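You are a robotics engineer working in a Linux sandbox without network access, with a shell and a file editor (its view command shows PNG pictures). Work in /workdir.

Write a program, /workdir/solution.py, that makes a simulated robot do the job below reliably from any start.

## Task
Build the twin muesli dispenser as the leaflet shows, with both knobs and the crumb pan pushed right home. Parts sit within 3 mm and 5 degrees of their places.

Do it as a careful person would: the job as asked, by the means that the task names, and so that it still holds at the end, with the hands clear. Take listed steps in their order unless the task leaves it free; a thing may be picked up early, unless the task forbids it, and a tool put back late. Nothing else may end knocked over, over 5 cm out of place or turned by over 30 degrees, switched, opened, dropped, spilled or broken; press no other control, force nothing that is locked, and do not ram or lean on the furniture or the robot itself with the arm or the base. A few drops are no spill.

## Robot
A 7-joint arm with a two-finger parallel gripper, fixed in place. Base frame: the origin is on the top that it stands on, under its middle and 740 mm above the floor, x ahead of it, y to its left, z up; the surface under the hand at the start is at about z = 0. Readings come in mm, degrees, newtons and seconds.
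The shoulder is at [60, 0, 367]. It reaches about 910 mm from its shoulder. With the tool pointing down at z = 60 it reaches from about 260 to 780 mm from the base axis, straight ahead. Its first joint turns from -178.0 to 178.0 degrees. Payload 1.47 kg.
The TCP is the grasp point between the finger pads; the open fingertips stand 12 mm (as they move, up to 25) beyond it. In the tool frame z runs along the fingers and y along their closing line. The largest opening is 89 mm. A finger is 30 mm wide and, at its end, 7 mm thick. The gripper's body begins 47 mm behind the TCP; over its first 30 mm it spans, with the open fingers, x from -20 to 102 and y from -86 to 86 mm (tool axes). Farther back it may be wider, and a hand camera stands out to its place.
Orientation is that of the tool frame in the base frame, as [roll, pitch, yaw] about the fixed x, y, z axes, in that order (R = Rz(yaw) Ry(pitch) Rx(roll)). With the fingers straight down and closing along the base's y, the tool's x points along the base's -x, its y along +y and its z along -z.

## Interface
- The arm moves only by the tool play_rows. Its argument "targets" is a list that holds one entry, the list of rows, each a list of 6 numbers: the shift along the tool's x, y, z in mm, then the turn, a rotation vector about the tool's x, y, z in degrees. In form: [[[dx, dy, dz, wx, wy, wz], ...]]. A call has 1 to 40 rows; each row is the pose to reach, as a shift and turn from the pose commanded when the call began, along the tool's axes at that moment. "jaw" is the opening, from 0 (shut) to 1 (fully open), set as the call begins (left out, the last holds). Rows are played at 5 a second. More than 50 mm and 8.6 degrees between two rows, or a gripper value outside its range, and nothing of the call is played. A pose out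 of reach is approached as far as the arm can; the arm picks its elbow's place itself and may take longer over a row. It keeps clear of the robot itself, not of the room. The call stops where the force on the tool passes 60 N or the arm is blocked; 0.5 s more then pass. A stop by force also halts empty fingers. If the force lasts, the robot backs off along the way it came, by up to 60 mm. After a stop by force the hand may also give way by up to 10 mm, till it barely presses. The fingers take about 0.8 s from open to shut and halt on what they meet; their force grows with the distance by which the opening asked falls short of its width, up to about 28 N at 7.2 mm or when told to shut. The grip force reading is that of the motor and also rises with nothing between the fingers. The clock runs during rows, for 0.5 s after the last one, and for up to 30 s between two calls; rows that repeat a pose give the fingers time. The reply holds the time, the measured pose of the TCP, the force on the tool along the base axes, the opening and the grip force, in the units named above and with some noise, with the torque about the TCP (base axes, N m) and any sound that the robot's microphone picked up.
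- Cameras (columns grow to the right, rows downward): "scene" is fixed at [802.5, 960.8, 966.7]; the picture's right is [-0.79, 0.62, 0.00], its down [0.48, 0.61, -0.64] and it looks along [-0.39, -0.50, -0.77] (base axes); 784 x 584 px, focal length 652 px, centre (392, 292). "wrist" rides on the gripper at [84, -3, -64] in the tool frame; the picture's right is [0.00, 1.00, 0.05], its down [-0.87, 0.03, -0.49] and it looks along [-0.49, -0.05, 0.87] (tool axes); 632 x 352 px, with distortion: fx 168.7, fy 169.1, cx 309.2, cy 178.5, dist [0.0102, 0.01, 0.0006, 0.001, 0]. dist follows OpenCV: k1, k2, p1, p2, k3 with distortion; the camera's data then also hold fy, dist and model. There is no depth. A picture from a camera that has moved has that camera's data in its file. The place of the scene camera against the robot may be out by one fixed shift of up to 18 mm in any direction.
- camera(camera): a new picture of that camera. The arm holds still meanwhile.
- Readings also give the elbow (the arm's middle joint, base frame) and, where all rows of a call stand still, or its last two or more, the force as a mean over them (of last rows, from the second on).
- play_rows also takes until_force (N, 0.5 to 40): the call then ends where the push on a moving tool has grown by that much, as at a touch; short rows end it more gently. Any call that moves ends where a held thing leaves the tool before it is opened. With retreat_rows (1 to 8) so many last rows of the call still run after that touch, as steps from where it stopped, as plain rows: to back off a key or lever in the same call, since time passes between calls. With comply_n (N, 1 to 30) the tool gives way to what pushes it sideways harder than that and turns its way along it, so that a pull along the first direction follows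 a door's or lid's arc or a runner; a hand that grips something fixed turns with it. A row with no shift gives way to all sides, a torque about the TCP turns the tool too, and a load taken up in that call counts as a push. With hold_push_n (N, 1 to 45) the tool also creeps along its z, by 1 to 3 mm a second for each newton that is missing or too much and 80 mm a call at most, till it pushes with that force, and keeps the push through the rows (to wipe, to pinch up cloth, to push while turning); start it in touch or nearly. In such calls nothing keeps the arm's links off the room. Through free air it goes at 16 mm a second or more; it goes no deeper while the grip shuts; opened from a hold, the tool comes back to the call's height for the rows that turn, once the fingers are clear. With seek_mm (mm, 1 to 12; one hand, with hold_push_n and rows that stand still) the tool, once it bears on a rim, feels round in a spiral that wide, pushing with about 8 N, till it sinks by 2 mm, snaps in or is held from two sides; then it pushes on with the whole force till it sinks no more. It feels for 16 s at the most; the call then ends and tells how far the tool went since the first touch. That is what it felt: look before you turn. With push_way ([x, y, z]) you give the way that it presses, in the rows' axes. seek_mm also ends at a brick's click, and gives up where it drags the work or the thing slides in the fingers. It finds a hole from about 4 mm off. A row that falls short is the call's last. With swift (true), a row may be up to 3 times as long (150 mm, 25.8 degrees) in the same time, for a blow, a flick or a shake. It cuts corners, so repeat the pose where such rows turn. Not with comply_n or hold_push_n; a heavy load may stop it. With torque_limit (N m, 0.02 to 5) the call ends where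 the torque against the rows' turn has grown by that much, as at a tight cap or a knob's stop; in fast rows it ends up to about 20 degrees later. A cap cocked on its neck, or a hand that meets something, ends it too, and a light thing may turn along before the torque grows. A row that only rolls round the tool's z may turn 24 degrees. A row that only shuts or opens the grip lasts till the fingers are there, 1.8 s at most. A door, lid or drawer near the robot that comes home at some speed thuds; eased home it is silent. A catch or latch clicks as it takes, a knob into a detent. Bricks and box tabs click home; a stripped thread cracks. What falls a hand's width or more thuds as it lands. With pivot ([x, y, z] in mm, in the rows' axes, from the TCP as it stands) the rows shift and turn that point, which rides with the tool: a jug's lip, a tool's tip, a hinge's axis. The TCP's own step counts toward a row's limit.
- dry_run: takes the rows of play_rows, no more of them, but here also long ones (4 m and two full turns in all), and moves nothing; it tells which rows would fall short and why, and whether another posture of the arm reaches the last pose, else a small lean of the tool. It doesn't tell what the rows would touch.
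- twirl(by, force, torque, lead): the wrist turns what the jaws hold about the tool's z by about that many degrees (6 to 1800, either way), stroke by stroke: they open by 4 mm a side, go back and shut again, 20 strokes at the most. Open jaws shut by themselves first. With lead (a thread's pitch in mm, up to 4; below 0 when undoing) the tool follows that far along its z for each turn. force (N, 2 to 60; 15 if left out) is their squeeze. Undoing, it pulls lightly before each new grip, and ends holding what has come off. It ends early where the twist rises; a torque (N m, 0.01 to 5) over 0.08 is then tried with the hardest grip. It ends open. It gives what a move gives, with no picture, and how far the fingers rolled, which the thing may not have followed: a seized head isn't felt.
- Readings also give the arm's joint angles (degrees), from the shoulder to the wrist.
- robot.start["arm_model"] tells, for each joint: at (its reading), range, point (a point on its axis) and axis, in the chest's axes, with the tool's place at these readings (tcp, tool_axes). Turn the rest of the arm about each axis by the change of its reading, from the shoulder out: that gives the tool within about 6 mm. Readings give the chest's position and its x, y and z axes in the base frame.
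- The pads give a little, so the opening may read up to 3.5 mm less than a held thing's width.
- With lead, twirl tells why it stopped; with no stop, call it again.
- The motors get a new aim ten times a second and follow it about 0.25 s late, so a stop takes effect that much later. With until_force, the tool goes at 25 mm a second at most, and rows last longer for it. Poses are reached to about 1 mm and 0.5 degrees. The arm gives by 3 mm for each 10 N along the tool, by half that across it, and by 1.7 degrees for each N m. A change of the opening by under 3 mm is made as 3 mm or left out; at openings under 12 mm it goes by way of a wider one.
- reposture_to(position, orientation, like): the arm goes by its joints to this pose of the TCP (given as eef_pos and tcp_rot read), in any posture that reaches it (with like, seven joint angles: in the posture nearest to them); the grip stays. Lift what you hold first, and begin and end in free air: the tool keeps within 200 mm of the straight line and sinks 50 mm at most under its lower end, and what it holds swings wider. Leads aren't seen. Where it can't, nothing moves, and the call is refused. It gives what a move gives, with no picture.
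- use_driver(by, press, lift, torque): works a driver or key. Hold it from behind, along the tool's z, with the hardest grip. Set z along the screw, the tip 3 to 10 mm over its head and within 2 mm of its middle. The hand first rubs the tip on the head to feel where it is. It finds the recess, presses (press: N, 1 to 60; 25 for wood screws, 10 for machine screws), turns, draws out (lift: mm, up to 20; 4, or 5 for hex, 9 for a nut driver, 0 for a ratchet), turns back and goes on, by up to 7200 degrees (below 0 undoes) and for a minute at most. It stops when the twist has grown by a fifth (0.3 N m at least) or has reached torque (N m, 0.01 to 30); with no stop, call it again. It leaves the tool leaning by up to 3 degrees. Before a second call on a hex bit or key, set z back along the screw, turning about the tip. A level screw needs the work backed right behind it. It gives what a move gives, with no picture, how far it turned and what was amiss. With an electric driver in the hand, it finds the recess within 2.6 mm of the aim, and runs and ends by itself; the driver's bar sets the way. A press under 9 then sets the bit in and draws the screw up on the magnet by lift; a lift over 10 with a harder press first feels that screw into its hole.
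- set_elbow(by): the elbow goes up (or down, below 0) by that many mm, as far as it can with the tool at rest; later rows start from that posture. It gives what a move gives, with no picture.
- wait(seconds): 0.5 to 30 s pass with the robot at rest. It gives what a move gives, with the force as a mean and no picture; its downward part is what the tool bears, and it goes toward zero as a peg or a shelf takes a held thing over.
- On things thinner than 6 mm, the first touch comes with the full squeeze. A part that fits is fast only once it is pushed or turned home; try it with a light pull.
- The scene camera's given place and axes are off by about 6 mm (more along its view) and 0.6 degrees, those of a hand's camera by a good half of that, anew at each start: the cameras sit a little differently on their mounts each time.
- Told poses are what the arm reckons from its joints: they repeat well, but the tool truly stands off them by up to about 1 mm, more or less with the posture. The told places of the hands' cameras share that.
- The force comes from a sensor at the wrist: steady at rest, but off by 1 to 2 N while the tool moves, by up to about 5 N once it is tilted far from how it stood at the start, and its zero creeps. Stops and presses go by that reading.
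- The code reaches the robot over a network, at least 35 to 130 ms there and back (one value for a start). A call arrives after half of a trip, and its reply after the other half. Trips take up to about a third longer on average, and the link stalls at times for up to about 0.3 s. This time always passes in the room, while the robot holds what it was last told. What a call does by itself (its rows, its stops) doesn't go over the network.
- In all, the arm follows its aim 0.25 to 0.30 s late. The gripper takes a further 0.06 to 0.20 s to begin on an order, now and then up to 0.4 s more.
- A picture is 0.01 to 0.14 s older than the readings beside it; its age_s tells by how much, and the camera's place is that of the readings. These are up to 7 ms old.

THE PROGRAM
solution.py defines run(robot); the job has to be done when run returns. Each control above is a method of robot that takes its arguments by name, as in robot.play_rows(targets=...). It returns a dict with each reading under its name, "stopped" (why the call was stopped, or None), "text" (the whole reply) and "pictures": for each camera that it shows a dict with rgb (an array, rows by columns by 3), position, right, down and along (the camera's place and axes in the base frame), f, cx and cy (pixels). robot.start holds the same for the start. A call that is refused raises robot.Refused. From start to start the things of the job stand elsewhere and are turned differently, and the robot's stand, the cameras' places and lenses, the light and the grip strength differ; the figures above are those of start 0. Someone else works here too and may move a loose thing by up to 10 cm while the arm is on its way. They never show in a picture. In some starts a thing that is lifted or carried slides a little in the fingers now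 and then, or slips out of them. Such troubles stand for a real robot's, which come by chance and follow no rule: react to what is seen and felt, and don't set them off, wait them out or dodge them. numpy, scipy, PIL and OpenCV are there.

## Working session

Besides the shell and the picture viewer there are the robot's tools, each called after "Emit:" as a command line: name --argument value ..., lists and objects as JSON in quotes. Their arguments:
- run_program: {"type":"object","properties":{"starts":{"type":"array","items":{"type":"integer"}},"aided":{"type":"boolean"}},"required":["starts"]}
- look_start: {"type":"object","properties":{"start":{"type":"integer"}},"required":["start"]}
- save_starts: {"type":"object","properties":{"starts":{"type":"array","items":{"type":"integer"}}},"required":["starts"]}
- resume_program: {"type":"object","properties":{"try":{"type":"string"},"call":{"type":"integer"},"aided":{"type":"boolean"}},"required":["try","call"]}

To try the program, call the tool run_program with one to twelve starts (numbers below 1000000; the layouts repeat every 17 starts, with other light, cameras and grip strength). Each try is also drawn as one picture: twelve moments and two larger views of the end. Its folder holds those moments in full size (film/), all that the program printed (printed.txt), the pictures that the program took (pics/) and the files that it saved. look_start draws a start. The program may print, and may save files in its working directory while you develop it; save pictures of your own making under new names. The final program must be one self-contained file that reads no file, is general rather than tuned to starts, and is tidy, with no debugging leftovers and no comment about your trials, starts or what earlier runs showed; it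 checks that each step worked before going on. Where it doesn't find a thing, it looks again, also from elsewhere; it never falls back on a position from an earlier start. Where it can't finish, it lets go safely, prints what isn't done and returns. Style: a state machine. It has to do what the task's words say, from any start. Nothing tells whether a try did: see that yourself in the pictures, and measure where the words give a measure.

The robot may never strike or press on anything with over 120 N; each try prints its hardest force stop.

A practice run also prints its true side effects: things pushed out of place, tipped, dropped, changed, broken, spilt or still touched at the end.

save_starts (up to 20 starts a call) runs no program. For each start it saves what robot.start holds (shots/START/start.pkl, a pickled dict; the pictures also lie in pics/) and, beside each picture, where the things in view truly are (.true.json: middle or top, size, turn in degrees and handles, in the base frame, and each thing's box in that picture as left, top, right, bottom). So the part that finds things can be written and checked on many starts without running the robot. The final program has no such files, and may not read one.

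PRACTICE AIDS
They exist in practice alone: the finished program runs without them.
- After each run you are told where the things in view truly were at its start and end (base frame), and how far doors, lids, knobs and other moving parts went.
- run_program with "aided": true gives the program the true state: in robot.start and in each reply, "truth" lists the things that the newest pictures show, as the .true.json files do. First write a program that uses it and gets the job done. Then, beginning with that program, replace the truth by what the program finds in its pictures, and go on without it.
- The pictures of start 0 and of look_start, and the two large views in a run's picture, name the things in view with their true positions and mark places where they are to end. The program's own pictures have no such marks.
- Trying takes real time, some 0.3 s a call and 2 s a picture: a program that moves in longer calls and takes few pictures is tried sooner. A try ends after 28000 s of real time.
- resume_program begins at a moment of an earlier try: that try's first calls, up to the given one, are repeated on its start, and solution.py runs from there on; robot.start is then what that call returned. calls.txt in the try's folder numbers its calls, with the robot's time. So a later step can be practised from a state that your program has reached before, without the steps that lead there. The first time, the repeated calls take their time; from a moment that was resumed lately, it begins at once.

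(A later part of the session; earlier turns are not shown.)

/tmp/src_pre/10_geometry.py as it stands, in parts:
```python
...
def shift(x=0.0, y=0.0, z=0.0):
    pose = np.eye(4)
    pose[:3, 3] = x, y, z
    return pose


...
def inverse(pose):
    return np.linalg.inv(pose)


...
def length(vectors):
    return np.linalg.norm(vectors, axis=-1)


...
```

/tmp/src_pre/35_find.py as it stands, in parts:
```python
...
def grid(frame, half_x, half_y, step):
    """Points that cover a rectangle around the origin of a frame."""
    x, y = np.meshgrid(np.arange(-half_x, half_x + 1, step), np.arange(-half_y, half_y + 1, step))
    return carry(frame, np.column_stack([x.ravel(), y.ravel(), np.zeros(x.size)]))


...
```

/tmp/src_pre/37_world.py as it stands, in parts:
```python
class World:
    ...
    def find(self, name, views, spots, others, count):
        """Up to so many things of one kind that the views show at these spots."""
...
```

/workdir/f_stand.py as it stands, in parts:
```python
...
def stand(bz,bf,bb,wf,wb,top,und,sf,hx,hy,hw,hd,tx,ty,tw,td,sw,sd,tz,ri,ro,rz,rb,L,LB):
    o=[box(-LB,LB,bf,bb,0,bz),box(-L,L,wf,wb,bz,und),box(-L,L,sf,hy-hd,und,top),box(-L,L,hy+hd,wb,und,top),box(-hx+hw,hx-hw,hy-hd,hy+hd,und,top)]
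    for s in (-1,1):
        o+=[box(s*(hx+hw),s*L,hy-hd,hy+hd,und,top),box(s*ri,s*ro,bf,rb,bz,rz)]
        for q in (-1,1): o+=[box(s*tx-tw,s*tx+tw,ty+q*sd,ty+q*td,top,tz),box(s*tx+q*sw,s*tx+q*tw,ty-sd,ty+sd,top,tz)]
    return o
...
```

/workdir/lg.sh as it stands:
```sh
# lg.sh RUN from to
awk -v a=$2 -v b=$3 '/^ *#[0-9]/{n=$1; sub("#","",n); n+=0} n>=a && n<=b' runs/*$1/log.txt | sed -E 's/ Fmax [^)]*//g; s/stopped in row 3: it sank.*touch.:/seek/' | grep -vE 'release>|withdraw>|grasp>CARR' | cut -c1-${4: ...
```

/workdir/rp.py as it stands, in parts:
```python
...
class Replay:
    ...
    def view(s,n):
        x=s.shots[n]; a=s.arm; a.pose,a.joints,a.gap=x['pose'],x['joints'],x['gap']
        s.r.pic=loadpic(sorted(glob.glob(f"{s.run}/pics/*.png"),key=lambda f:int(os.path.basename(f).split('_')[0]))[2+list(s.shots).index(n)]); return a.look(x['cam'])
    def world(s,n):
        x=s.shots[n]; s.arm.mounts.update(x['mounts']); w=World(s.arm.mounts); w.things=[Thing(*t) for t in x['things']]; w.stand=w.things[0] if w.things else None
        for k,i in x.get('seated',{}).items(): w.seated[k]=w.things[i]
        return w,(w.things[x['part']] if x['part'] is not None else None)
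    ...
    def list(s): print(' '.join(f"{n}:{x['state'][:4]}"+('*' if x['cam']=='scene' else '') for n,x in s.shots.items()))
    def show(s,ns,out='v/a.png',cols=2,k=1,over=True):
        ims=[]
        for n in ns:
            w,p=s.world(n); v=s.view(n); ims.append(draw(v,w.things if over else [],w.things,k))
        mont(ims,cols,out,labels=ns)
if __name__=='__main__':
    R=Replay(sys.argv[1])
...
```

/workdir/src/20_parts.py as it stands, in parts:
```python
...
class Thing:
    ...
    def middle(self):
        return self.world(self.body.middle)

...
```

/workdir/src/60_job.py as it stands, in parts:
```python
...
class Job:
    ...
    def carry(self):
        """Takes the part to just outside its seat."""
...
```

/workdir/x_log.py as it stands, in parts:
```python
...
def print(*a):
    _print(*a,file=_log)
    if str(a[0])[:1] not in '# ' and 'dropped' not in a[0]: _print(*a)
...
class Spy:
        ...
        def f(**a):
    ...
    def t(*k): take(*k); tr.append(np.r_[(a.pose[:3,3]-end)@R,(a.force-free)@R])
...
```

```bash
cd /workdir; export OMP_NUM_THREADS=1 OPENBLAS_NUM_THREADS=1; python3 rp.py 051_start123 | cut -c1-700; cat > t.py <<'EOF'
from rp import *
R=Replay('051_start123')
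ns=list(R.shots)
for n in ns:
    x=R.shots[n]
    if x['state']=='search' or n==min(k for k in ns if R.shots[k]['state']=='approach'):
        w,p=R.world(n); print(n,x['cam'],[(t.name,t.middle.round().tolist()) for t in w.things if t.name in('rest','holder')])
print([(t['name'],t['centre'],t['yaw']) for n in ns[:25] for t in R.shots[n]['truth'] or [] if 'rest' in t['name'] or 'holder' in t['name']][:12])
EOF
python3 t.py
```

```text
2:surv* 4:surv 6:surv 8:surv 10:surv 12:surv 15:surv 17:surv 19:surv 21:surv 24:surv 26:surv 27:surv* 29:surv 32:surv 34:surv 36:surv 37:surv* 39:sear 41:sear 42:sear* 45:sear 47:sear 48:sear* 53:sear 56:sear 57:sear* 60:sear 62:sear 63:sear* 66:sear 69:sear 70:sear* 73:sear 75:sear 76:sear* 79:sear 81:sear 82:sear* 85:sear 88:sear 89:sear* 93:appr 94:appr* 96:appr 99:appr 104:carr 105:carr* 108:carr 109:carr* 126:with 149:push 151:chec 152:chec* 155:appr 156:appr* 158:appr 159:appr* 165:appr 171:carr 172:carr* 174:carr 175:carr* 180:carr 181:carr* 183:carr 184:carr* 210:carr 211:carr* 213:carr 214:carr* 241:carr 242:carr* 245:carr 246:carr* 248:carr 249:carr* 269:with 271:chec 272:chec* 277
39 wrist [('rest', [460.0, 554.0, 3.0]), ('rest', [214.0, 4.0, 3.0]), ('holder', [304.0, 805.0, 3.0]), ('holder', [348.0, -124.0, 4.0])]
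41 wrist [('rest', [460.0, 554.0, 3.0]), ('rest', [214.0, 4.0, 3.0]), ('holder', [304.0, 805.0, 3.0]), ('holder', [348.0, -124.0, 4.0])]
42 scene [('rest', [460.0, 554.0, 3.0]), ('rest', [214.0, 4.0, 3.0]), ('holder', [304.0, 805.0, 3.0]), ('holder', [348.0, -124.0, 4.0])]
45 wrist [('rest', [460.0, 554.0, 3.0]), ('holder', [304.0, 805.0, 3.0]), ('holder', [348.0, -124.0, 4.0]), ('rest', [214.0, 3.0, 3.0])]
47 wrist [('rest', [460.0, 554.0, 3.0]), ('holder', [304.0, 805.0, 3.0]), ('holder', [348.0, -124.0, 4.0]), ('rest', [214.0, 3.0, 3.0])]
48 scene [('rest', [460.0, 554.0, 3.0]), ('holder', [304.0, 805.0, 3.0]), ('holder', [348.0, -124.0, 4.0]), ('rest', [214.0, 3.0, 3.0])]
53 wrist [('rest', [460.0, 554.0, 3.0]), ('holder', [304.0, 805.0, 3.0]), ('rest', [214.0, 3.0, 3.0]), ('holder', [350.0, -123.0, 4.0])]
56 wrist [('rest', [460.0, 554.0, 3.0]), ('holder', [304.0, 805.0, 3.0]), ('rest', [214.0, 3.0, 3.0]), ('holder', [350.0, -123.0, 4.0])]
57 scene [('rest', [460.0, 554.0, 3.0]), ('holder', [304.0, 805.0, 3.0]), ('rest', [214.0, 3.0, 3.0]), ('holder', [350.0, -123.0, 4.0])]
60 wrist [('rest', [460.0, 554.0, 3.0]), ('holder', [304.0, 805.0, 3.0]), ('rest', [214.0, 3.0, 3.0]), ('holder', [350.0, -123.0, 4.0])]
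62 wrist [('rest', [460.0, 554.0, 3.0]), ('holder', [304.0, 805.0, 3.0]), ('rest', [214.0, 3.0, 3.0]), ('holder', [350.0, -123.0, 4.0])]
63 scene [('rest', [460.0, 554.0, 3.0]), ('holder', [304.0, 805.0, 3.0]), ('rest', [214.0, 3.0, 3.0]), ('holder', [350.0, -123.0, 4.0])]
66 wrist [('rest', [460.0, 554.0, 3.0]), ('holder', [304.0, 805.0, 3.0]), ('rest', [214.0, 3.0, 3.0]), ('holder', [350.0, -123.0, 4.0])]
69 wrist [('rest', [460.0, 554.0, 3.0]), ('holder', [304.0, 805.0, 3.0]), ('rest', [214.0, 3.0, 3.0]), ('holder', [350.0, -123.0, 4.0])]
70 scene [('rest', [460.0, 554.0, 3.0]), ('holder', [304.0, 805.0, 3.0]), ('rest', [214.0, 3.0, 3.0]), ('holder', [350.0, -123.0, 4.0])]
73 wrist [('rest', [460.0, 554.0, 3.0]), ('holder', [304.0, 805.0, 3.0]), ('rest', [214.0, 3.0, 3.0]), ('holder', [350.0, -123.0, 4.0])]
75 wrist [('rest', [460.0, 554.0, 3.0]), ('holder', [304.0, 805.0, 3.0]), ('rest', [214.0, 3.0, 3.0]), ('holder', [350.0, -123.0, 4.0])]
76 scene [('rest', [460.0, 554.0, 3.0]), ('holder', [304.0, 805.0, 3.0]), ('rest', [214.0, 3.0, 3.0]), ('holder', [350.0, -123.0, 4.0])]
79 wrist [('rest', [460.0, 554.0, 3.0]), ('holder', [304.0, 805.0, 3.0]), ('rest', [214.0, 3.0, 3.0]), ('holder', [350.0, -123.0, 4.0])]
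81 wrist [('rest', [460.0, 554.0, 3.0]), ('holder', [304.0, 805.0, 3.0]), ('rest', [214.0, 3.0, 3.0]), ('holder', [350.0, -123.0, 4.0])]
82 scene [('rest', [460.0, 554.0, 3.0]), ('holder', [304.0, 805.0, 3.0]), ('rest', [214.0, 3.0, 3.0]), ('holder', [350.0, -123.0, 4.0])]
85 wrist [('rest', [460.0, 554.0, 3.0]), ('holder', [304.0, 805.0, 3.0]), ('rest', [214.0, 3.0, 3.0]), ('holder', [350.0, -123.0, 4.0])]
88 wrist [('rest', [460.0, 554.0, 3.0]), ('holder', [304.0, 805.0, 3.0]), ('rest', [214.0, 3.0, 3.0]), ('holder', [350.0, -123.0, 4.0])]
89 scene [('rest', [460.0, 554.0, 3.0]), ('holder', [304.0, 805.0, 3.0]), ('rest', [214.0, 3.0, 3.0]), ('holder', [350.0, -123.0, 4.0])]
93 wrist [('rest', [460.0, 554.0, 3.0]), ('holder', [304.0, 805.0, 3.0]), ('rest', [214.0, 3.0, 3.0]), ('holder', [350.0, -123.0, 4.0])]
746 wrist [('rest', [460.0, 554.0, 3.0]), ('holder', [304.0, 805.0, 3.0]), ('rest', [214.0, 3.0, 3.0]), ('holder', [350.0, -123.0, 4.0])]
748 wrist [('rest', [460.0, 554.0, 3.0]), ('holder', [304.0, 805.0, 3.0]), ('rest', [214.0, 3.0, 3.0]), ('holder', [350.0, -123.0, 4.0])]
750 wrist [('rest', [460.0, 554.0, 3.0]), ('holder', [304.0, 805.0, 3.0]), ('rest', [214.0, 3.0, 3.0]), ('holder', [350.0, -123.0, 4.0])]
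752 wrist [('rest', [460.0, 554.0, 3.0]), ('holder', [304.0, 805.0, 3.0]), ('rest', [214.0, 3.0, 3.0]), ('holder', [350.0, -123.0, 4.0])]
755 wrist [('rest', [460.0, 554.0, 3.0]), ('holder', [304.0, 805.0, 3.0]), ('rest', [214.0, 3.0, 3.0]), ('holder', [350.0, -123.0, 4.0])]
757 wrist [('rest', [460.0, 554.0, 3.0]), ('holder', [304.0, 805.0, 3.0]), ('rest', [214.0, 3.0, 3.0]), ('holder', [350.0, -123.0, 4.0])]
758 scene [('rest', [460.0, 554.0, 3.0]), ('holder', [304.0, 805.0, 3.0]), ('rest', [214.0, 3.0, 3.0]), ('holder', [350.0, -123.0, 4.0])]
760 wrist [('rest', [460.0, 554.0, 3.0]), ('holder', [304.0, 805.0, 3.0]), ('rest', [214.0, 3.0, 3.0]), ('holder', [350.0, -123.0, 4.0])]
762 wrist [('rest', [460.0, 554.0, 3.0]), ('holder', [304.0, 805.0, 3.0]), ('rest', [214.0, 3.0, 3.0]), ('holder', [350.0, -123.0, 4.0])]
764 wrist [('rest', [460.0, 554.0, 3.0]), ('holder', [304.0, 805.0, 3.0]), ('rest', [214.0, 3.0, 3.0]), ('holder', [350.0, -123.0, 4.0])]
766 wrist [('rest', [460.0, 554.0, 3.0]), ('holder', [304.0, 805.0, 3.0]), ('rest', [214.0, 3.0, 3.0]), ('holder', [350.0, -123.0, 4.0])]
767 scene [('rest', [460.0, 554.0, 3.0]), ('holder', [304.0, 805.0, 3.0]), ('rest', [214.0, 3.0, 3.0]), ('holder', [350.0, -123.0, 4.0])]
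768 scene [('rest', [460.0, 554.0, 3.0]), ('holder', [304.0, 805.0, 3.0]), ('rest', [214.0, 3.0, 3.0]), ('holder', [350.0, -123.0, 4.0])]
772 wrist [('rest', [460.0, 554.0, 3.0]), ('holder', [304.0, 805.0, 3.0]), ('rest', [214.0, 3.0, 3.0]), ('holder', [350.0, -123.0, 4.0])]
774 wrist [('rest', [460.0, 554.0, 3.0]), ('holder', [304.0, 805.0, 3.0]), ('rest', [214.0, 3.0, 3.0]), ('holder', [350.0, -123.0, 4.0])]
776 wrist [('rest', [460.0, 554.0, 3.0]), ('holder', [304.0, 805.0, 3.0]), ('rest', [214.0, 3.0, 3.0]), ('holder', [350.0, -123.0, 4.0])]
778 wrist [('rest', [460.0, 554.0, 3.0]), ('holder', [304.0, 805.0, 3.0]), ('rest', [214.0, 3.0, 3.0]), ('holder', [350.0, -123.0, 4.0])]
781 wrist [('rest', [460.0, 554.0, 3.0]), ('holder', [304.0, 805.0, 3.0]), ('rest', [214.0, 3.0, 3.0]), ('holder', [350.0, -123.0, 4.0])]
784 wrist [('rest', [460.0, 554.0, 3.0]), ('holder', [304.0, 805.0, 3.0]), ('rest', [214.0, 3.0, 3.0]), ('holder', [350.0, -123.0, 4.0])]
785 scene [('rest', [460.0, 554.0, 3.0]), ('holder', [304.0, 805.0, 3.0]), ('rest', [214.0, 3.0, 3.0]), ('holder', [350.0, -123.0, 4.0])]
787 wrist [('rest', [460.0, 554.0, 3.0]), ('holder', [304.0, 805.0, 3.0]), ('rest', [214.0, 3.0, 3.0]), ('holder', [350.0, -123.0, 4.0])]
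789 wrist [('rest', [460.0, 554.0, 3.0]), ('holder', [304.0, 805.0, 3.0]), ('rest', [214.0, 3.0, 3.0]), ('holder', [350.0, -123.0, 4.0])]
791 wrist [('rest', [460.0, 554.0, 3.0]), ('holder', [304.0, 805.0, 3.0]), ('rest', [214.0, 3.0, 3.0]), ('holder', [350.0, -123.0, 4.0])]
793 wrist [('rest', [460.0, 554.0, 3.0]), ('holder', [304.0, 805.0, 3.0]), ('rest', [214.0, 3.0, 3.0]), ('holder', [350.0, -123.0, 4.0])]
794 scene [('rest', [460.0, 554.0, 3.0]), ('holder', [304.0, 805.0, 3.0]), ('rest', [214.0, 3.0, 3.0]), ('holder', [350.0, -123.0, 4.0])]
796 wrist [('rest', [460.0, 554.0, 3.0]), ('holder', [304.0, 805.0, 3.0]), ('rest', [214.0, 3.0, 3.0]), ('holder', [350.0, -123.0, 4.0])]
798 wrist [('rest', [460.0, 554.0, 3.0]), ('holder', [304.0, 805.0, 3.0]), ('rest', [214.0, 3.0, 3.0]), ('holder', [350.0, -123.0, 4.0])]
799 scene [('rest', [460.0, 554.0, 3.0]), ('holder', [304.0, 805.0, 3.0]), ('rest', [214.0, 3.0, 3.0]), ('holder', [350.0, -123.0, 4.0])]
802 wrist [('rest', [460.0, 554.0, 3.0]), ('holder', [304.0, 805.0, 3.0]), ('rest', [214.0, 3.0, 3.0]), ('holder', [350.0, -123.0, 4.0])]
804 wrist [('rest', [460.0, 554.0, 3.0]), ('holder', [304.0, 805.0, 3.0]), ('rest', [214.0, 3.0, 3.0]), ('holder', [350.0, -123.0, 4.0])]
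806 wrist [('rest', [460.0, 554.0, 3.0]), ('holder', [304.0, 805.0, 3.0]), ('rest', [214.0, 3.0, 3.0]), ('holder', [350.0, -123.0, 4.0])]
808 wrist [('rest', [460.0, 554.0, 3.0]), ('holder', [304.0, 805.0, 3.0]), ('rest', [214.0, 3.0, 3.0]), ('holder', [350.0, -123.0, 4.0])]
811 wrist [('rest', [460.0, 554.0, 3.0]), ('holder', [304.0, 805.0, 3.0]), ('rest', [214.0, 3.0, 3.0]), ('holder', [350.0, -123.0, 4.0])]
813 wrist [('rest', [460.0, 554.0, 3.0]), ('holder', [304.0, 805.0, 3.0]), ('rest', [214.0, 3.0, 3.0]), ('holder', [350.0, -123.0, 4.0])]
814 scene [('rest', [460.0, 554.0, 3.0]), ('holder', [304.0, 805.0, 3.0]), ('rest', [214.0, 3.0, 3.0]), ('holder', [350.0, -123.0, 4.0])]
816 wrist [('rest', [460.0, 554.0, 3.0]), ('holder', [304.0, 805.0, 3.0]), ('rest', [214.0, 3.0, 3.0]), ('holder', [350.0, -123.0, 4.0])]
819 wrist [('rest', [460.0, 554.0, 3.0]), ('holder', [304.0, 805.0, 3.0]), ('rest', [214.0, 3.0, 3.0]), ('holder', [350.0, -123.0, 4.0])]
821 wrist [('rest', [460.0, 554.0, 3.0]), ('holder', [304.0, 805.0, 3.0]), ('rest', [214.0, 3.0, 3.0]), ('holder', [350.0, -123.0, 4.0])]
823 wrist [('rest', [460.0, 554.0, 3.0]), ('holder', [304.0, 805.0, 3.0]), ('rest', [214.0, 3.0, 3.0]), ('holder', [350.0, -123.0, 4.0])]
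824 scene [('rest', [460.0, 554.0, 3.0]), ('holder', [304.0, 805.0, 3.0]), ('rest', [214.0, 3.0, 3.0]), ('holder', [350.0, -123.0, 4.0])]
826 wrist [('rest', [460.0, 554.0, 3.0]), ('holder', [304.0, 805.0, 3.0]), ('rest', [214.0, 3.0, 3.0]), ('holder', [350.0, -123.0, 4.0])]
828 wrist [('rest', [460.0, 554.0, 3.0]), ('holder', [304.0, 805.0, 3.0]), ('rest', [214.0, 3.0, 3.0]), ('holder', [350.0, -123.0, 4.0])]
829 scene [('rest', [460.0, 554.0, 3.0]), ('holder', [304.0, 805.0, 3.0]), ('rest', [214.0, 3.0, 3.0]), ('holder', [350.0, -123.0, 4.0])]
[('parts rest', [461.0, 555.0, 4.0], -116.0), ('parts rest', [461.0, 555.0, 4.0], -116.0), ('parts rest', [461.0, 555.0, 4.0], -116.0), ('hopper holder', [215.0, 9.0, 4.0], 84.0), ('parts rest', [461.0, 555.0, 4.0], -116.0), ('hopper holder', [215.0, 9.0, 4.0], 84.0), ('parts rest', [461.0, 555.0, 4.0], -116.0), ('hopper holder', [215.0, 9.0, 4.0], 84.0), ('hopper holder', [215.0, 9.0, 4.0], 84.0), ('parts rest', [355.0, -122.0, 4.0], -148.0), ('hopper holder', [215.0, 9.0, 4.0], 84.0), ('parts rest', [461.0, 555.0, 4.0], -116.0)]
```

```bash
cd /workdir; cat src/35_find.py; grep -h -m1 "search>" runs/0[3-5]*/log.txt | grep -c .; grep -m1 "search>" runs/0[3-5]*/log.txt | grep -E "rest:[0-9]{2,}mm\|" | grep -v 999mm | cut -c1-170
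```

```text
# --------------------------------------------------------------------------
# Finding things
# --------------------------------------------------------------------------

def nudge(values):
    return shift(*values[:3]) @ turn(*values[3:6])


def thinned(items, count):
    return items[np.linspace(0, len(items) - 1, min(count, len(items))).astype(int)]


def grid(frame, half_x, half_y, step):
    """Points that cover a rectangle around the origin of a frame."""
    x, y = np.meshgrid(np.arange(-half_x, half_x + 1, step), np.arange(-half_y, half_y + 1, step))
    return carry(frame, np.column_stack([x.ravel(), y.ravel(), np.zeros(x.size)]))


def best_views(thing, views, others, count):
    """The views that show the thing best, each from another place."""
    points, chosen = thing.world(thinned(thing.shape.skin, 30)), []
    others = [other for other in others if other is not thing]
    worth = [view.sees(points, others).mean() ** 2 * view.detail(thing.middle) for view in views]
    for k in np.argsort(worth)[::-1]:
        if worth[k] > 0.05 and all(length(views[k].eye - view.eye) > 10 for view in chosen):
            chosen.append(views[k])
    return chosen[:count]


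def refit(thing, views, others, spreads, reaches, axes=SAME):
    """Fits a thing's pose.  `spreads` are along and about `axes`, then for its size."""
    pose, size, pivot = thing.pose, thing.size, shift(*thing.middle - axes[:3, 3]) @ axes

    def apply(values):
        thing.pose = pivot @ nudge(values) @ inverse(pivot) @ pose
        thing.size = size + values[6:].sum()

    fit_edges([(thing, view) for view in views], others, apply, spreads, reaches)


def match(thing, views, others, by_colour=True):
    """How well the pictures bear a thing out, from 0 to 1.  Its silhouette counts most."""
    edges, weights, colours = [[0]], [[8]], []
    for view in views:
        index, pixels, normals = view.edge_points(thing, others)
        if len(index):
            points = thing.shape.outline.points[index]
            edges.append(view.edge_strength(pixels, normals))
            inner = thing.body.hides(points, 2 * points - thing.local(view.eye))
            weights.append(np.where(inner, 0.35, 1) * (1 - 0.75 * view.glare(pixels)))
        if thing.shape.hue and by_colour:
            points = thing.world(thing.shape.core)
            points = points[view.sees(points, [other for other in others if other is not thing])]
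            hues = sample(view.hue(thing.shape.hue), view.project(points)[0]) / 255
            colours.append(hues.sum() / (len(points) + 5))
    # Glare washes colours out, so the best views decide.
    colour = ramp(np.mean(sorted(colours)[-3:]), -0.05, 0.28) if colours else 1
    return np.average(np.concatenate(edges), weights=np.concatenate(weights)) * colour


def lettering(tag, views, others):
    """How much paler a tag is along its writing than along the same strip of its lower half."""
    contrasts, weights = [0], [0.05]
    for view in views:
        facing = unit(tag.local(view.eye) - tag.body.middle)[1]
        strips = tag.world([(x, 2 * np.sign(facing), z) for z in (29.5, 15.5) for x in range(-16, 17, 2)])
        if view.sees(strips, others).all():
            upper, lower = np.log(sample(view.tone, view.project(strips)[0]).min(1)).reshape(2, -1)
            contrasts.append(np.percentile(upper - lower, 30))
            weights.append((facing * view.detail(tag.middle)) ** 2)
    return np.average(contrasts, weights=weights)


def handle_match(pan, views, others):
    """Like `match`, but for as much of the pan's handle as stands clear of its rim in the pictures."""
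    points, edges = pan.shape.outline.points, [[0.25] * 10]
    for view in views:
        _, pixels, normals = view.edge_points(pan, others)
        rim = cKDTree(view.project(pan.world(points[points[:, 2] < 15]))[0])
        clear = rim.query(pixels)[0] > 2.5 + 2 * view.detail(pan.middle)
        if clear.any():
            edges.append(view.edge_strength(pixels[clear], normals[clear]))
    return np.concatenate(edges).mean()


def rough_match(thing, turns, spots, view):
    """A quick measure of fit in one view, for the thing in each turn at each spot."""
    outline, matrix = thing.shape.outline, view.matrix
    eyes = ((view.eye - spots - turns[:, None, :3, 3]) @ turns[:, :3, :3]).reshape(-1, 3) / thing.size
    cameras = np.repeat((matrix @ turns)[:, None], len(spots), 1).astype(np.float32)
    cameras[..., 3] += spots @ matrix[:, :3].T
    cameras = cameras.reshape(-1, 3, 4)
    aspects, scores = np.rint(unit(eyes) * 2.4) @ (49, 7, 1), np.zeros(len(eyes))
    for aspect in np.unique(aspects):
        alike = np.flatnonzero(aspects == aspect)
        eye = eyes[alike].mean(0)
        index = np.flatnonzero(outline.showing(eye))
        if not thing.shape.clear:
            index = index[~thing.body.hides(outline.points[index], eye)]
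        index = thinned(index, 56) if len(index) else [0]
        points = np.vstack([outline.points[index].T * thing.size, np.ones(len(index))]).astype(np.float32)
        ways = outline.ways[index].T.astype(np.float32)
        for batch in np.array_split(alike, len(alike) // 1000 + 1):
            rows = cameras[batch].swapaxes(0, 1)
            (u, v, depth), (du, dv, deeper) = rows @ points, rows[..., :3] @ ways
            u, v = (u, v) / np.maximum(depth, 1)
            scores[batch] = view.near_lines.take(view.cells(u, v, du - u * deeper, dv - v * deeper)).mean(1)
    return scores.reshape(len(turns), len(spots)) / 127


def guesses(thing, turns, spots, views, others, count):
    """The likeliest poses of a thing among these turns and spots, as things."""
    turns = np.array(turns)
    middles = spots + thing.at(turns[0]).middle
    worth = np.array([view.sees(middles, others) * view.detail(middles) for view in views])
    used = (worth > 0) & (worth >= np.sort(worth, 0)[-4:][0])
    colour = np.ones(len(spots))
    if thing.shape.hue:
        colours = [(seen > 0) * view.hue_near(thing.shape.hue, middles)
                   for view, seen in zip(views, worth)]
        colour = np.sort(colours, 0)[-4:].mean(0)
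        used &= colour > 0.2
    scores = np.zeros((len(turns), len(spots)))
    for view, use in zip(views, used):
        for batch in np.array_split(np.flatnonzero(use), len(turns) * use.sum() // 200000 + 1):
            scores[:, batch] += rough_match(thing, turns, spots[batch], view)
    scores *= ramp(colour, -0.3, 0.4) / (used.sum(0) + 0.5)
    return list(itertools.islice(peaks(thing, turns, spots, scores, 25, 8 + thing.body.radius / 5), count))


def peaks(thing, turns, spots, scores, degrees, distance):
    """The thing at the turns and spots that score best, which are so many degrees or mm apart."""
    while scores.max(initial=0) > 0.05:
        way, spot = np.unravel_index(scores.argmax(), scores.shape)
        yield thing.at(shift(*spots[spot]) @ turns[way])
        scores[np.ix_([apart(other, turns[way])[1] < degrees for other in turns],
                      length(spots - spots[spot]) < distance)] = 0


def resting_turns(thing, rest, step):
    """The thing lying in one way, turned about the upright in steps of so many degrees."""
    rest = thing.at(SAME).frame(rest)
    repeats = any(apart(HALF_TURN @ rest, rest @ twin)[1] < 1 for twin in thing.shape.twins)
    span = 180 if repeats else 360
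    count = round(span / step)
    return [turn(z=span * k / count) @ rest for k in range(count)]


def nearest_twin(thing, pose):
    """Of the poses in which the thing looks as it does, the one that is turned most like this one."""
    return min((thing.pose @ twin for twin in thing.shape.twins), key=lambda twin: apart(twin, pose)[1])


def mismatch(thing, pose):
    """Distance and angle by which the thing is off a pose."""
    return length(thing.middle - thing.at(pose).middle), apart(nearest_twin(thing, pose), pose)[1]


def misfit(part, seat):
    """The same for a part in its seat, where wheels and knobs are free to spin."""
    distance, angle = mismatch(part, seat)
    if part.name in ("wheel", "knob"):
        angle = np.degrees(np.arccos(min(1, abs(part.pose[:3, 1] @ seat[:3, 1]))))
    return distance, angle


def overlap(thing, other):
    """How deep one thing reaches into the other's bounds."""
    if length(thing.middle - other.middle) > thing.body.radius * thing.size + other.body.radius * other.size:
        return 0
    planes = other.body.wrapping
    points = other.local(thing.world(thinned(thing.shape.skin, 300)))
    return -(points @ planes[:, :3].T + planes[:, 3]).max(1).min()
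58
runs/051_start123/log.txt:#89 search>CHOO rest:189mm|43 hopper:2mm|50 hopper:2mm|37 muesli tag:6mm|43 granola tag:2mm|43 knob:7mm|35 missing []  cpu162
```

```bash
cd /workdir; export OMP_NUM_THREADS=1 OPENBLAS_NUM_THREADS=1; cat > t_wood.py <<'EOF'
from rp import *
def setup(run):
    R=Replay(run); ns=[n for n,x in R.shots.items() if x['state']=='survey']; n1=next(n for n,x in R.shots.items() if x['state']!='survey')
    w,_=R.world(n1); V=[R.view(n) for n in ns[1:]]
    return R,w,V,ns
if __name__=='__main__':
  for run in sys.argv[1:]:
    R,w,V,ns=setup(run)
    tr={(t['name'],round(t['centre'][0]/30),round(t['centre'][1]/30)):t for n in list(R.shots)[:60] for t in R.shots[n]['truth'] or [] if 'rest' in t['name'] or 'holder' in t['name']}.values()
    w.things=[t for t in w.things if t.name in('stand','chute','wheel','lid','leaflet','pan')]
    spots=grid(w.stand.pose @ shift(y=30), 650, 320, 5); t0=time.time()
    print(run,end=' ')
    for name in('rest','holder'):
        F=w.find(name,V,spots,w.things,4)
        def lab(f):
            t=min(tr,key=lambda t:length((f.middle-t['centre'])[:2]),default=None); d=length((f.middle-t['centre'])[:2]) if t else 999
            return (t['name'].split()[1][0]+f'{d:.0f}' if d<40 else str(f.middle[:2].round().astype(int).tolist()))+f'|{f.score*100:.0f}'
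        print(name,*map(lab,F),end='; ')
    print('t',round(time.time()-t0),flush=True)
EOF
python3 t_wood.py 051_start123
```

```text
051_start123 rest r1|57 h5|47 r2|44 h21|41; holder h1|76 h2|72 r5|50 r7|36; t 18
```

```bash
cd /workdir; export OMP_NUM_THREADS=1 OPENBLAS_NUM_THREADS=1; L=$(for d in runs/0[2-5]*; do [ -f $d/log.pkl ] && grep -q "survey>" $d/log.txt 2>/dev/null && basename $d; done | awk -F_start '{a[$2]=$0} END{for(k in a) print a[k]}' | sort); echo $L | wc -w; A=$(echo "$L" | awk 'NR%2'); B=$(echo "$L" | awk '!(NR%2)'); (for r in $A; do timeout 100 python3 t_wood.py $r 2>&1 | tail -1; done > a.txt & for r in $B; do timeout 100 python3 t_wood.py $r 2>&1 | tail -1; done > b.txt; wait); cat a.txt b.txt | cut -c1-150
```

```text
66
Still running in the background as job /tmp/bash_jobs.1000/7ffd5a7224a1 (pid 18362).
```

```bash
cd /workdir; cat a.txt b.txt | sed -E 's/_start/:/; s/; t [0-9]+//; s/\[(-?[0-9]+), (-?[0-9]+)\]/@\1,\2/g' | cut -c1-130
```

```text
020:0 rest r1|56 r2|46 h6|37 h7|31; holder h1|66 h1|62 r10|39 r6|38
020:5 rest r1|54 r1|53 h7|38 h7|37; holder h1|73 h0|53 r6|44 r2|37
StopIteration
StopIteration
022:39 rest r0|61 r1|59 h16|35 h22|35; holder h1|75 h1|68 r7|47 r7|44
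024:46 rest r1|58 r1|51 h5|41 @246,660|38; holder @252,650|82 h2|53 r7|48 r6|41
024:50 rest r1|61 r1|61 h8|42 h21|33; holder h1|76 h1|76 r7|47 r5|42
026:40 rest r1|56 r0|55 h8|37; holder h1|79 h1|68 r6|39 r6|36
026:43 rest r1|64 r2|58 h10|40 h6|40; holder h1|78 h1|63 r6|43 r8|41
026:48 rest r0|61 r0|60 h6|40 h5|39; holder h1|71 h1|54 r6|45 r7|42
030:56 rest r3|62 r1|59 h7|44 h7|42; holder h1|76 h1|66 r10|47 r6|45
030:62 rest r1|57 r0|56 h7|43 h7|36; holder h1|78 h1|63 r6|39 r6|39
031:45 rest r1|60 r1|57 h5|41 h20|35; holder h0|81 h1|67 r4|41 r7|38
031:66 rest r1|53 r1|52 h6|47 @550,33|37; holder h1|66 h1|64 r7|48 r8|48
034:55 rest r0|60 r0|57 h5|44 h20|42; holder h1|76 h1|69 r10|53 r17|42
035:54 rest r1|60 r1|59 h6|36 h13|34; holder h1|81 h0|54 r7|43 r7|41
035:60 rest r1|60 r1|59 h17|39 h20|33; holder h1|81 h1|66 r7|48 r6|44
035:63 rest r1|58 r1|57 h6|39 @257,658|33; holder @252,650|81 h1|64 r5|45 r7|42
036:71 rest r0|58 r1|56 h7|40 h9|30; holder h0|82 h0|67 r8|48 r6|42
036:81 rest r2|55 r0|44 h9|40; holder h1|71 @578,331|65 r7|39 r4|38
038:68 rest r1|61 r1|60 h7|44 h7|39; holder h0|82 h1|75 r7|45 r6|42
039:89 rest r1|56 r0|45 h7|39 h8|38; holder h0|77 h0|75 r6|46 r6|36
040:73 rest r1|58 r1|57 h6|44 h5|39; holder h1|76 h1|65 r5|41 r1|36
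040:76 rest r1|59 r1|55 h5|46 h9|44; holder h1|81 h2|76 r6|48 r7|43
042:110 rest r1|55 r0|47 h7|45 h12|42; holder h1|75 h1|68 r5|47 r7|44
042:77 rest r2|63 r0|58 h5|39 h31|34; holder h2|82 h1|62 r6|46 r5|44
043:115 rest r3|64 r1|58 h22|40 h6|39; holder h0|71 h1|71 r10|49 r8|43
043:80 rest r2|57 r2|52 h7|38 @263,658|28; holder @251,649|78 h2|66 r5|38 r15|29
044:83 rest r3|62 r3|59 h7|46 h16|32; holder h3|63 h1|63 r7|49 r9|44
044:85 rest r3|62 r1|61 h24|40 h9|38; holder h2|78 h2|73 r4|45 r6|43
050:105 rest r1|61 r1|60 h7|40; holder h2|79 h1|68 r6|44 r8|43
051:108 rest r1|55 r0|55 h27|35; holder h1|79 h1|63 r6|40 r6|37
051:144 rest r1|57 r1|52 h6|44 h22|41; holder h3|78 h2|75 r13|52 r6|44
020:3 rest r0|47 r1|47 h8|35 h12|31; holder h1|72 h2|53 r9|39 r6|38
020:7 rest r1|51 r1|48 h23|28; holder h2|59 h2|50 r8|41 r14|41
StopIteration
022:34 rest r1|57 r1|57 h15|36 h8|35; holder h1|80 h1|73 r6|42 r6|39
024:38 rest r1|61 r1|49 h17|41 h7|38; holder h1|72 h1|72 r6|48 r7|40
024:47 rest r0|60 r1|59 h29|38 @591,327|29; holder @577,332|74 h1|71 r8|48 r7|46
026:37 rest r1|63 r1|60 h22|36 h4|30; holder h1|80 h1|69 r9|52 r5|47
026:42 rest r2|57 r2|49 h9|46 h21|39; holder h3|78 h2|73 r6|48 r8|47
026:44 rest r0|58 r2|56 h25|38; holder h1|79 h1|59 r6|45 r20|38
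030:52 rest r1|57 r0|54 h20|39 h6|37; holder h2|75 h1|62 r7|46 r6|40
030:58 rest r2|63 r1|60 h18|35 h18|31; holder h2|73 h1|52 r6|48 r17|45
031:41 rest r1|64 r0|62 h6|36 h23|32; holder h1|74 h0|61 r6|49 r17|43
031:53 rest r1|55 r0|55 h6|44; holder h1|64 h1|64 r5|44 r4|35
034:51 rest r0|60 r1|58 h32|37 h20|30; holder h1|78 h1|73 r7|43 r6|42
034:57 rest r1|55 r3|50 h29|35; holder h1|84 h0|67 r7|40 r6|39
035:59 rest r1|58 r1|53 h6|44 h6|42; holder h0|81 h0|74 r5|48 r5|44
035:61 rest r1|61 r1|58 h6|40; holder h0|75 h1|64 r7|45 r5|41
035:65 rest r2|60 r1|59 h6|41 h29|33; holder h1|72 h1|55 r5|43 r5|30
036:72 rest r1|61 r1|60 h18|42 h32|37; holder h1|79 h2|72 r7|47 r9|44
037:70 rest r1|52 r1|52 h20|36; holder h1|63 h0|61 r6|41 r6|39
038:69 rest r1|62 r1|53 h7|42 h6|39; holder h1|77 h1|66 r7|44 r9|43
039:98 rest r1|62 r1|59 h7|40; holder @576,331|76 h0|70 r7|48 r8|46
040:74 rest r2|58 r2|52 h36|35; holder h2|80 h1|59 r6|45 r6|38
040:93 rest r1|58 r1|52 h7|43 h10|42; holder h0|81 h1|76 r15|41 r21|38
042:75 rest r2|60 r0|58 h25|37 h17|34; holder h1|71 h0|57 r10|51 r7|46
042:78 rest r1|58 r1|56 h8|41 h13|28; holder h1|78 h1|64 r6|44 r7|42
043:79 rest r1|61 r0|59 h15|39 h19|35; holder h1|77 h2|69 r6|45 r8|36
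043:82 rest r1|62 r1|56 h8|40 h21|35; holder h1|71 h1|49 r5|40 r13|35
044:84 rest r1|63 r1|58 h8|41 h19|38; holder h1|70 h2|70 r6|48 r7|44
044:86 rest r1|59 r1|55 h6|42 h8|40; holder h1|75 h1|64 r6|45 r7|44
050:132 rest r0|60 r0|58 h8|33 @568,344|31; holder @576,331|75 h1|70 r7|47 r5|47
051:123 rest r1|57 h5|47 r2|44 h21|41; holder h1|76 h2|72 r5|50 r7|36
051:149 rest r1|63 r1|58 h23|36 h30|33; holder h0|77 h1|70 r4|42 r7|37
```

```bash
cd /workdir; grep -c "does not sit right" runs/0[3-5]*/printed.txt | grep -v ':0' | sed 's/runs.//; s/.printed.txt//' | tr '\n' ' '; echo; cat runs/0[3-5]*/printed.txt | grep "does not sit" | sort | uniq -c; ls -d runs/0[3-5]* | wc -l; for f in runs/0[3-5]*/log.txt; do grep -m1 -A2 "push>" $f | grep -E "push>|check>" | sed -E 's/ Fmax [^)]*//; s/.*creep/creep/; s/.*check>//' | tr '\n' ' '; echo; done | grep creep | cut -c1-130 | awk 'NR%2==0' | head -40
```

```text
030_start66:4 038_start98:2 042_start75:2 046_start94:2 051_start149:2 
      3 the crumb pan does not sit right
      1 the left knob does not sit right
      2 the left wheel does not sit right
      6 the right knob does not sit right
81
creep(1) CHOO  stand[0,-0.8,0|62] seated[-0.9,-0.2,0.7,1.2,-0.2,-0.2|61] 
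creep(1.6) CHOO  stand[0.4,-1.2,0.2|63] seated[0.1,-0.9,1.1,1.5,0.2,0.7|53] 
creep(1.1) CHOO  stand[0,-0.2,0|62] seated[0.8,-0.7,1.4,1.6,0.2,0.7|57] 
creep(0.2) CHOO  stand[-0.5,0.3,0|65] seated[-0.1,-0.3,0.9,1.8,-0.1,-0.6|57] 
creep(-1.7) CHOO  stand[-0.1,2,-0.1|63] seated[-0.7,-0.4,1.4,1.8,0.1,0.3|57] 
creep(1.6) CHOO  stand[-0.1,-0.5,-0.1|60] seated[-0.2,-1,2.3,1.9,-0.3,0|54] 
creep(-0.3) CHOO  stand[0,1.1,0.1|67] seated[0.4,-0.8,1.4,1.5,0.1,0.1|58] 
creep(1.8) CHOO  stand[-0.1,-1.4,0.2|58] seated[0.4,0.2,0.7,2.1,-0.3,-0.3|53] 
creep(-1.4) CHOO  stand[-0.3,0.7,0.2|59] seated[-0.9,-0.3,1.6,0.8,-0.1,-0.3|51] 
creep(0.5) CHOO  stand[-0.2,0.1,0.2|68] seated[1.1,-0.6,1.2,1.8,-0.2,0.1|53] 
creep(0.5) CHOO  stand[-0.3,0.1,0.1|68] seated[1,-0.9,1.2,1.8,-0.5,-0.4|54] 
creep(0.6) CHOO  stand[-0.1,0,0.3|69] seated[0.9,-1.1,1.4,1.9,0,0.5|57] 
creep(-1.2) CHOO  stand[-0.3,2.4,0.1|63] seated[-1,-0.4,1.9,1.4,-0.1,-0.1|57] 
creep(2.1) CHOO  stand[2.2,-1.3,0.6|65] seated[0.2,-0.4,1,1.6,-0.1,0.3|51] 
creep(0) CHOO  stand[0.3,1.1,-0.1|63] seated[0.8,-1.4,2.5,1.7,0.1,0.4|55] 
creep(1.3 Fmax 0.6,4.2,0.5) CHOO  stand[-0.1,-0.1,0|63] seated[-0.5,-2.3,2,1.3,0.1,0.1|56] 
creep(0.5) CHOO  stand[0.5,-0.1,0|67] seated[1,-0.2,0.7,1.9,-0.2,0.2|53] 
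creep(1) CHOO  stand[0.3,-0.2,0|67] seated[-0.6,-1.3,1.1,1.5,-0.2,0|55] 
creep(1.8) CHOO  stand[1,0.1,0.1|70] seated[-0.1,-0.9,1.2,1.8,-0.3,-0.1|59] 
creep(0.2) CHOO  stand[-0.2,0.2,0|70] seated[0,0,0.2,0.9,-0.2,-0.3|59] 
creep(2.2) CHOO  stand[-0.2,-0.3,0.1|72] seated[0.3,-1.5,1.8,0.7,-0.3,0.1|54] 
creep(1.2) CHOO  stand[0,0.6,-0.6|63] seated[0.5,-1.7,2.5,2.6,-0.4,0.1|54] 
creep(1.6) CHOO  stand[-0.4,-0.7,0|71] seated[0.9,-1.3,1.4,1.5,-0.2,0.3|55] 
creep(2) CHOO  stand[-0.6,0,0.5|66] seated[-0.1,-2.8,2,1.2,0.2,0.1|58] 
creep(1) CHOO  stand[0,0.1,0.4|69] seated[1.4,-1,1.4,1.9,-0.5,-0.7|57] 
creep(-0.1) PUSH  stand[-0.4,0.9,-0.1|72] seated[0,-3.5,1.8,0.7,0,-0.1|56] seated[-0.2,-4.5,1.9,0.4,-0.1,0.2|51] 
```

```bash
cd /workdir; export OMP_NUM_THREADS=1 OPENBLAS_NUM_THREADS=1; cat > t.py <<'EOF'
from rp import *
R=Replay('051_start149')
for n,x in R.shots.items():
    if (176<n<200 or 728<n<760) and x['part'] is not None:
        w,p=R.world(n); t=[t for t in x['truth'] or [] if t['name']=='hopper' and t['tilt']>20]
        T=x['pose']
        if t:
            t=t[0]; print(n,x['state'],x['cam'],t['centre'],'true in tool',carry(inverse(T),t['centre']).round(1),'believed',carry(inverse(T),p.middle).round(1),'tilt',t['tilt'],'yaw',t['yaw'],'gap',x['gap'])
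R.show([190,741],over=False)
EOF
python3 t.py; sed -n '188,196p' runs/051_start149/calls.txt | cut -c1-220
```

```text
179 approach wrist [39.0, -412.0, 50.0] true in tool [-986.9  247.5 -117.3] believed [ 50.8   0.2 175.6] tilt 90 yaw -83.0 gap 70.8
180 approach scene [39.0, -412.0, 50.0] true in tool [-986.9  247.5 -117.3] believed [ 50.8   0.2 175.6] tilt 90 yaw -83.0 gap 70.8
182 approach wrist [39.0, -412.0, 50.0] true in tool [-961.1  247.1 -212.2] believed [76.6 -0.4 80.7] tilt 90 yaw -83.0 gap 70.8
183 approach scene [39.0, -412.0, 50.0] true in tool [-961.1  247.1 -212.2] believed [76.5 -0.3 80.7] tilt 90 yaw -83.0 gap 70.8
189 approach wrist [39.0, -412.0, 50.0] true in tool [-963.1  246.9 -259.3] believed [76.9 -0.4 24.5] tilt 90 yaw -83.0 gap 70.8
190 approach scene [39.0, -412.0, 50.0] true in tool [-963.1  246.9 -259.3] believed [76.9 -0.3 24.5] tilt 90 yaw -83.0 gap 70.8
198 approach wrist [39.0, -412.0, 50.0] true in tool [-342.1 -153.5  144. ] believed [ -0.3  -0.  171. ] tilt 90 yaw -83.0 gap 24.0
199 approach scene [39.0, -412.0, 50.0] true in tool [-342.1 -153.5  144. ] believed [ -0.3  -0.  171. ] tilt 90 yaw -83.0 gap 24.0
733 approach wrist [769.0, 419.0, 37.0] true in tool [ 53.    0.3 176. ] believed [ 52.9   0.  175.5] tilt 90 yaw 126.0 gap 70.4
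734 approach scene [769.0, 419.0, 37.0] true in tool [ 53.    0.3 176. ] believed [ 52.9   0.  175.5] tilt 90 yaw 126.0 gap 70.4
736 approach wrist [769.0, 419.0, 37.0] true in tool [76.8  0.7 86.9] believed [76.9  0.5 86.4] tilt 90 yaw 126.0 gap 70.4
737 approach scene [769.0, 419.0, 37.0] true in tool [76.8  0.7 86.9] believed [76.7  0.6 86.4] tilt 90 yaw 126.0 gap 70.4
740 approach wrist [769.0, 419.0, 37.0] true in tool [77.   0.1 32.5] believed [77.  0. 32.] tilt 90 yaw 126.0 gap 70.4
741 approach scene [769.0, 419.0, 37.0] true in tool [77.   0.1 32.5] believed [77.   0.1 32. ] tilt 90 yaw 126.0 gap 70.4
745 grasp wrist [769.0, 420.0, 239.0] true in tool [77.3  0.2 32.5] believed [77.   0.  32.2] tilt 90 yaw 126.0 gap 50.8
746 grasp scene [769.0, 420.0, 239.0] true in tool [77.3  0.2 32.5] believed [77.   0.  32.2] tilt 90 yaw 126.0 gap 50.8
749 carry wrist [495.0, -173.0, 239.0] true in tool [78.3  0.4 32.6] believed [77.   0.  32.2] tilt 90 yaw -45.0 gap 50.8
750 carry scene [495.0, -173.0, 239.0] true in tool [78.3  0.4 32.6] believed [77.   0.  32.2] tilt 90 yaw -45.0 gap 50.8
752 carry wrist [496.0, -172.0, 63.0] true in tool [78.1  0.6 32.9] believed [77.   0.  32.2] tilt 90 yaw -45.0 gap 50.8
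753 carry scene [496.0, -172.0, 63.0] true in tool [78.1  0.6 32.9] believed [77.   0.  32.2] tilt 90 yaw -45.0 gap 50.8
188 321.9 s play_rows
189 322.0 s camera
190 322.2 s camera
191 327.3 s play_rows
192 329.3 s play_rows
193 331.4 s play_rows
194 334.2 s play_rows
195 338.8 s reposture_to
196 341.1 s reposture_to
```

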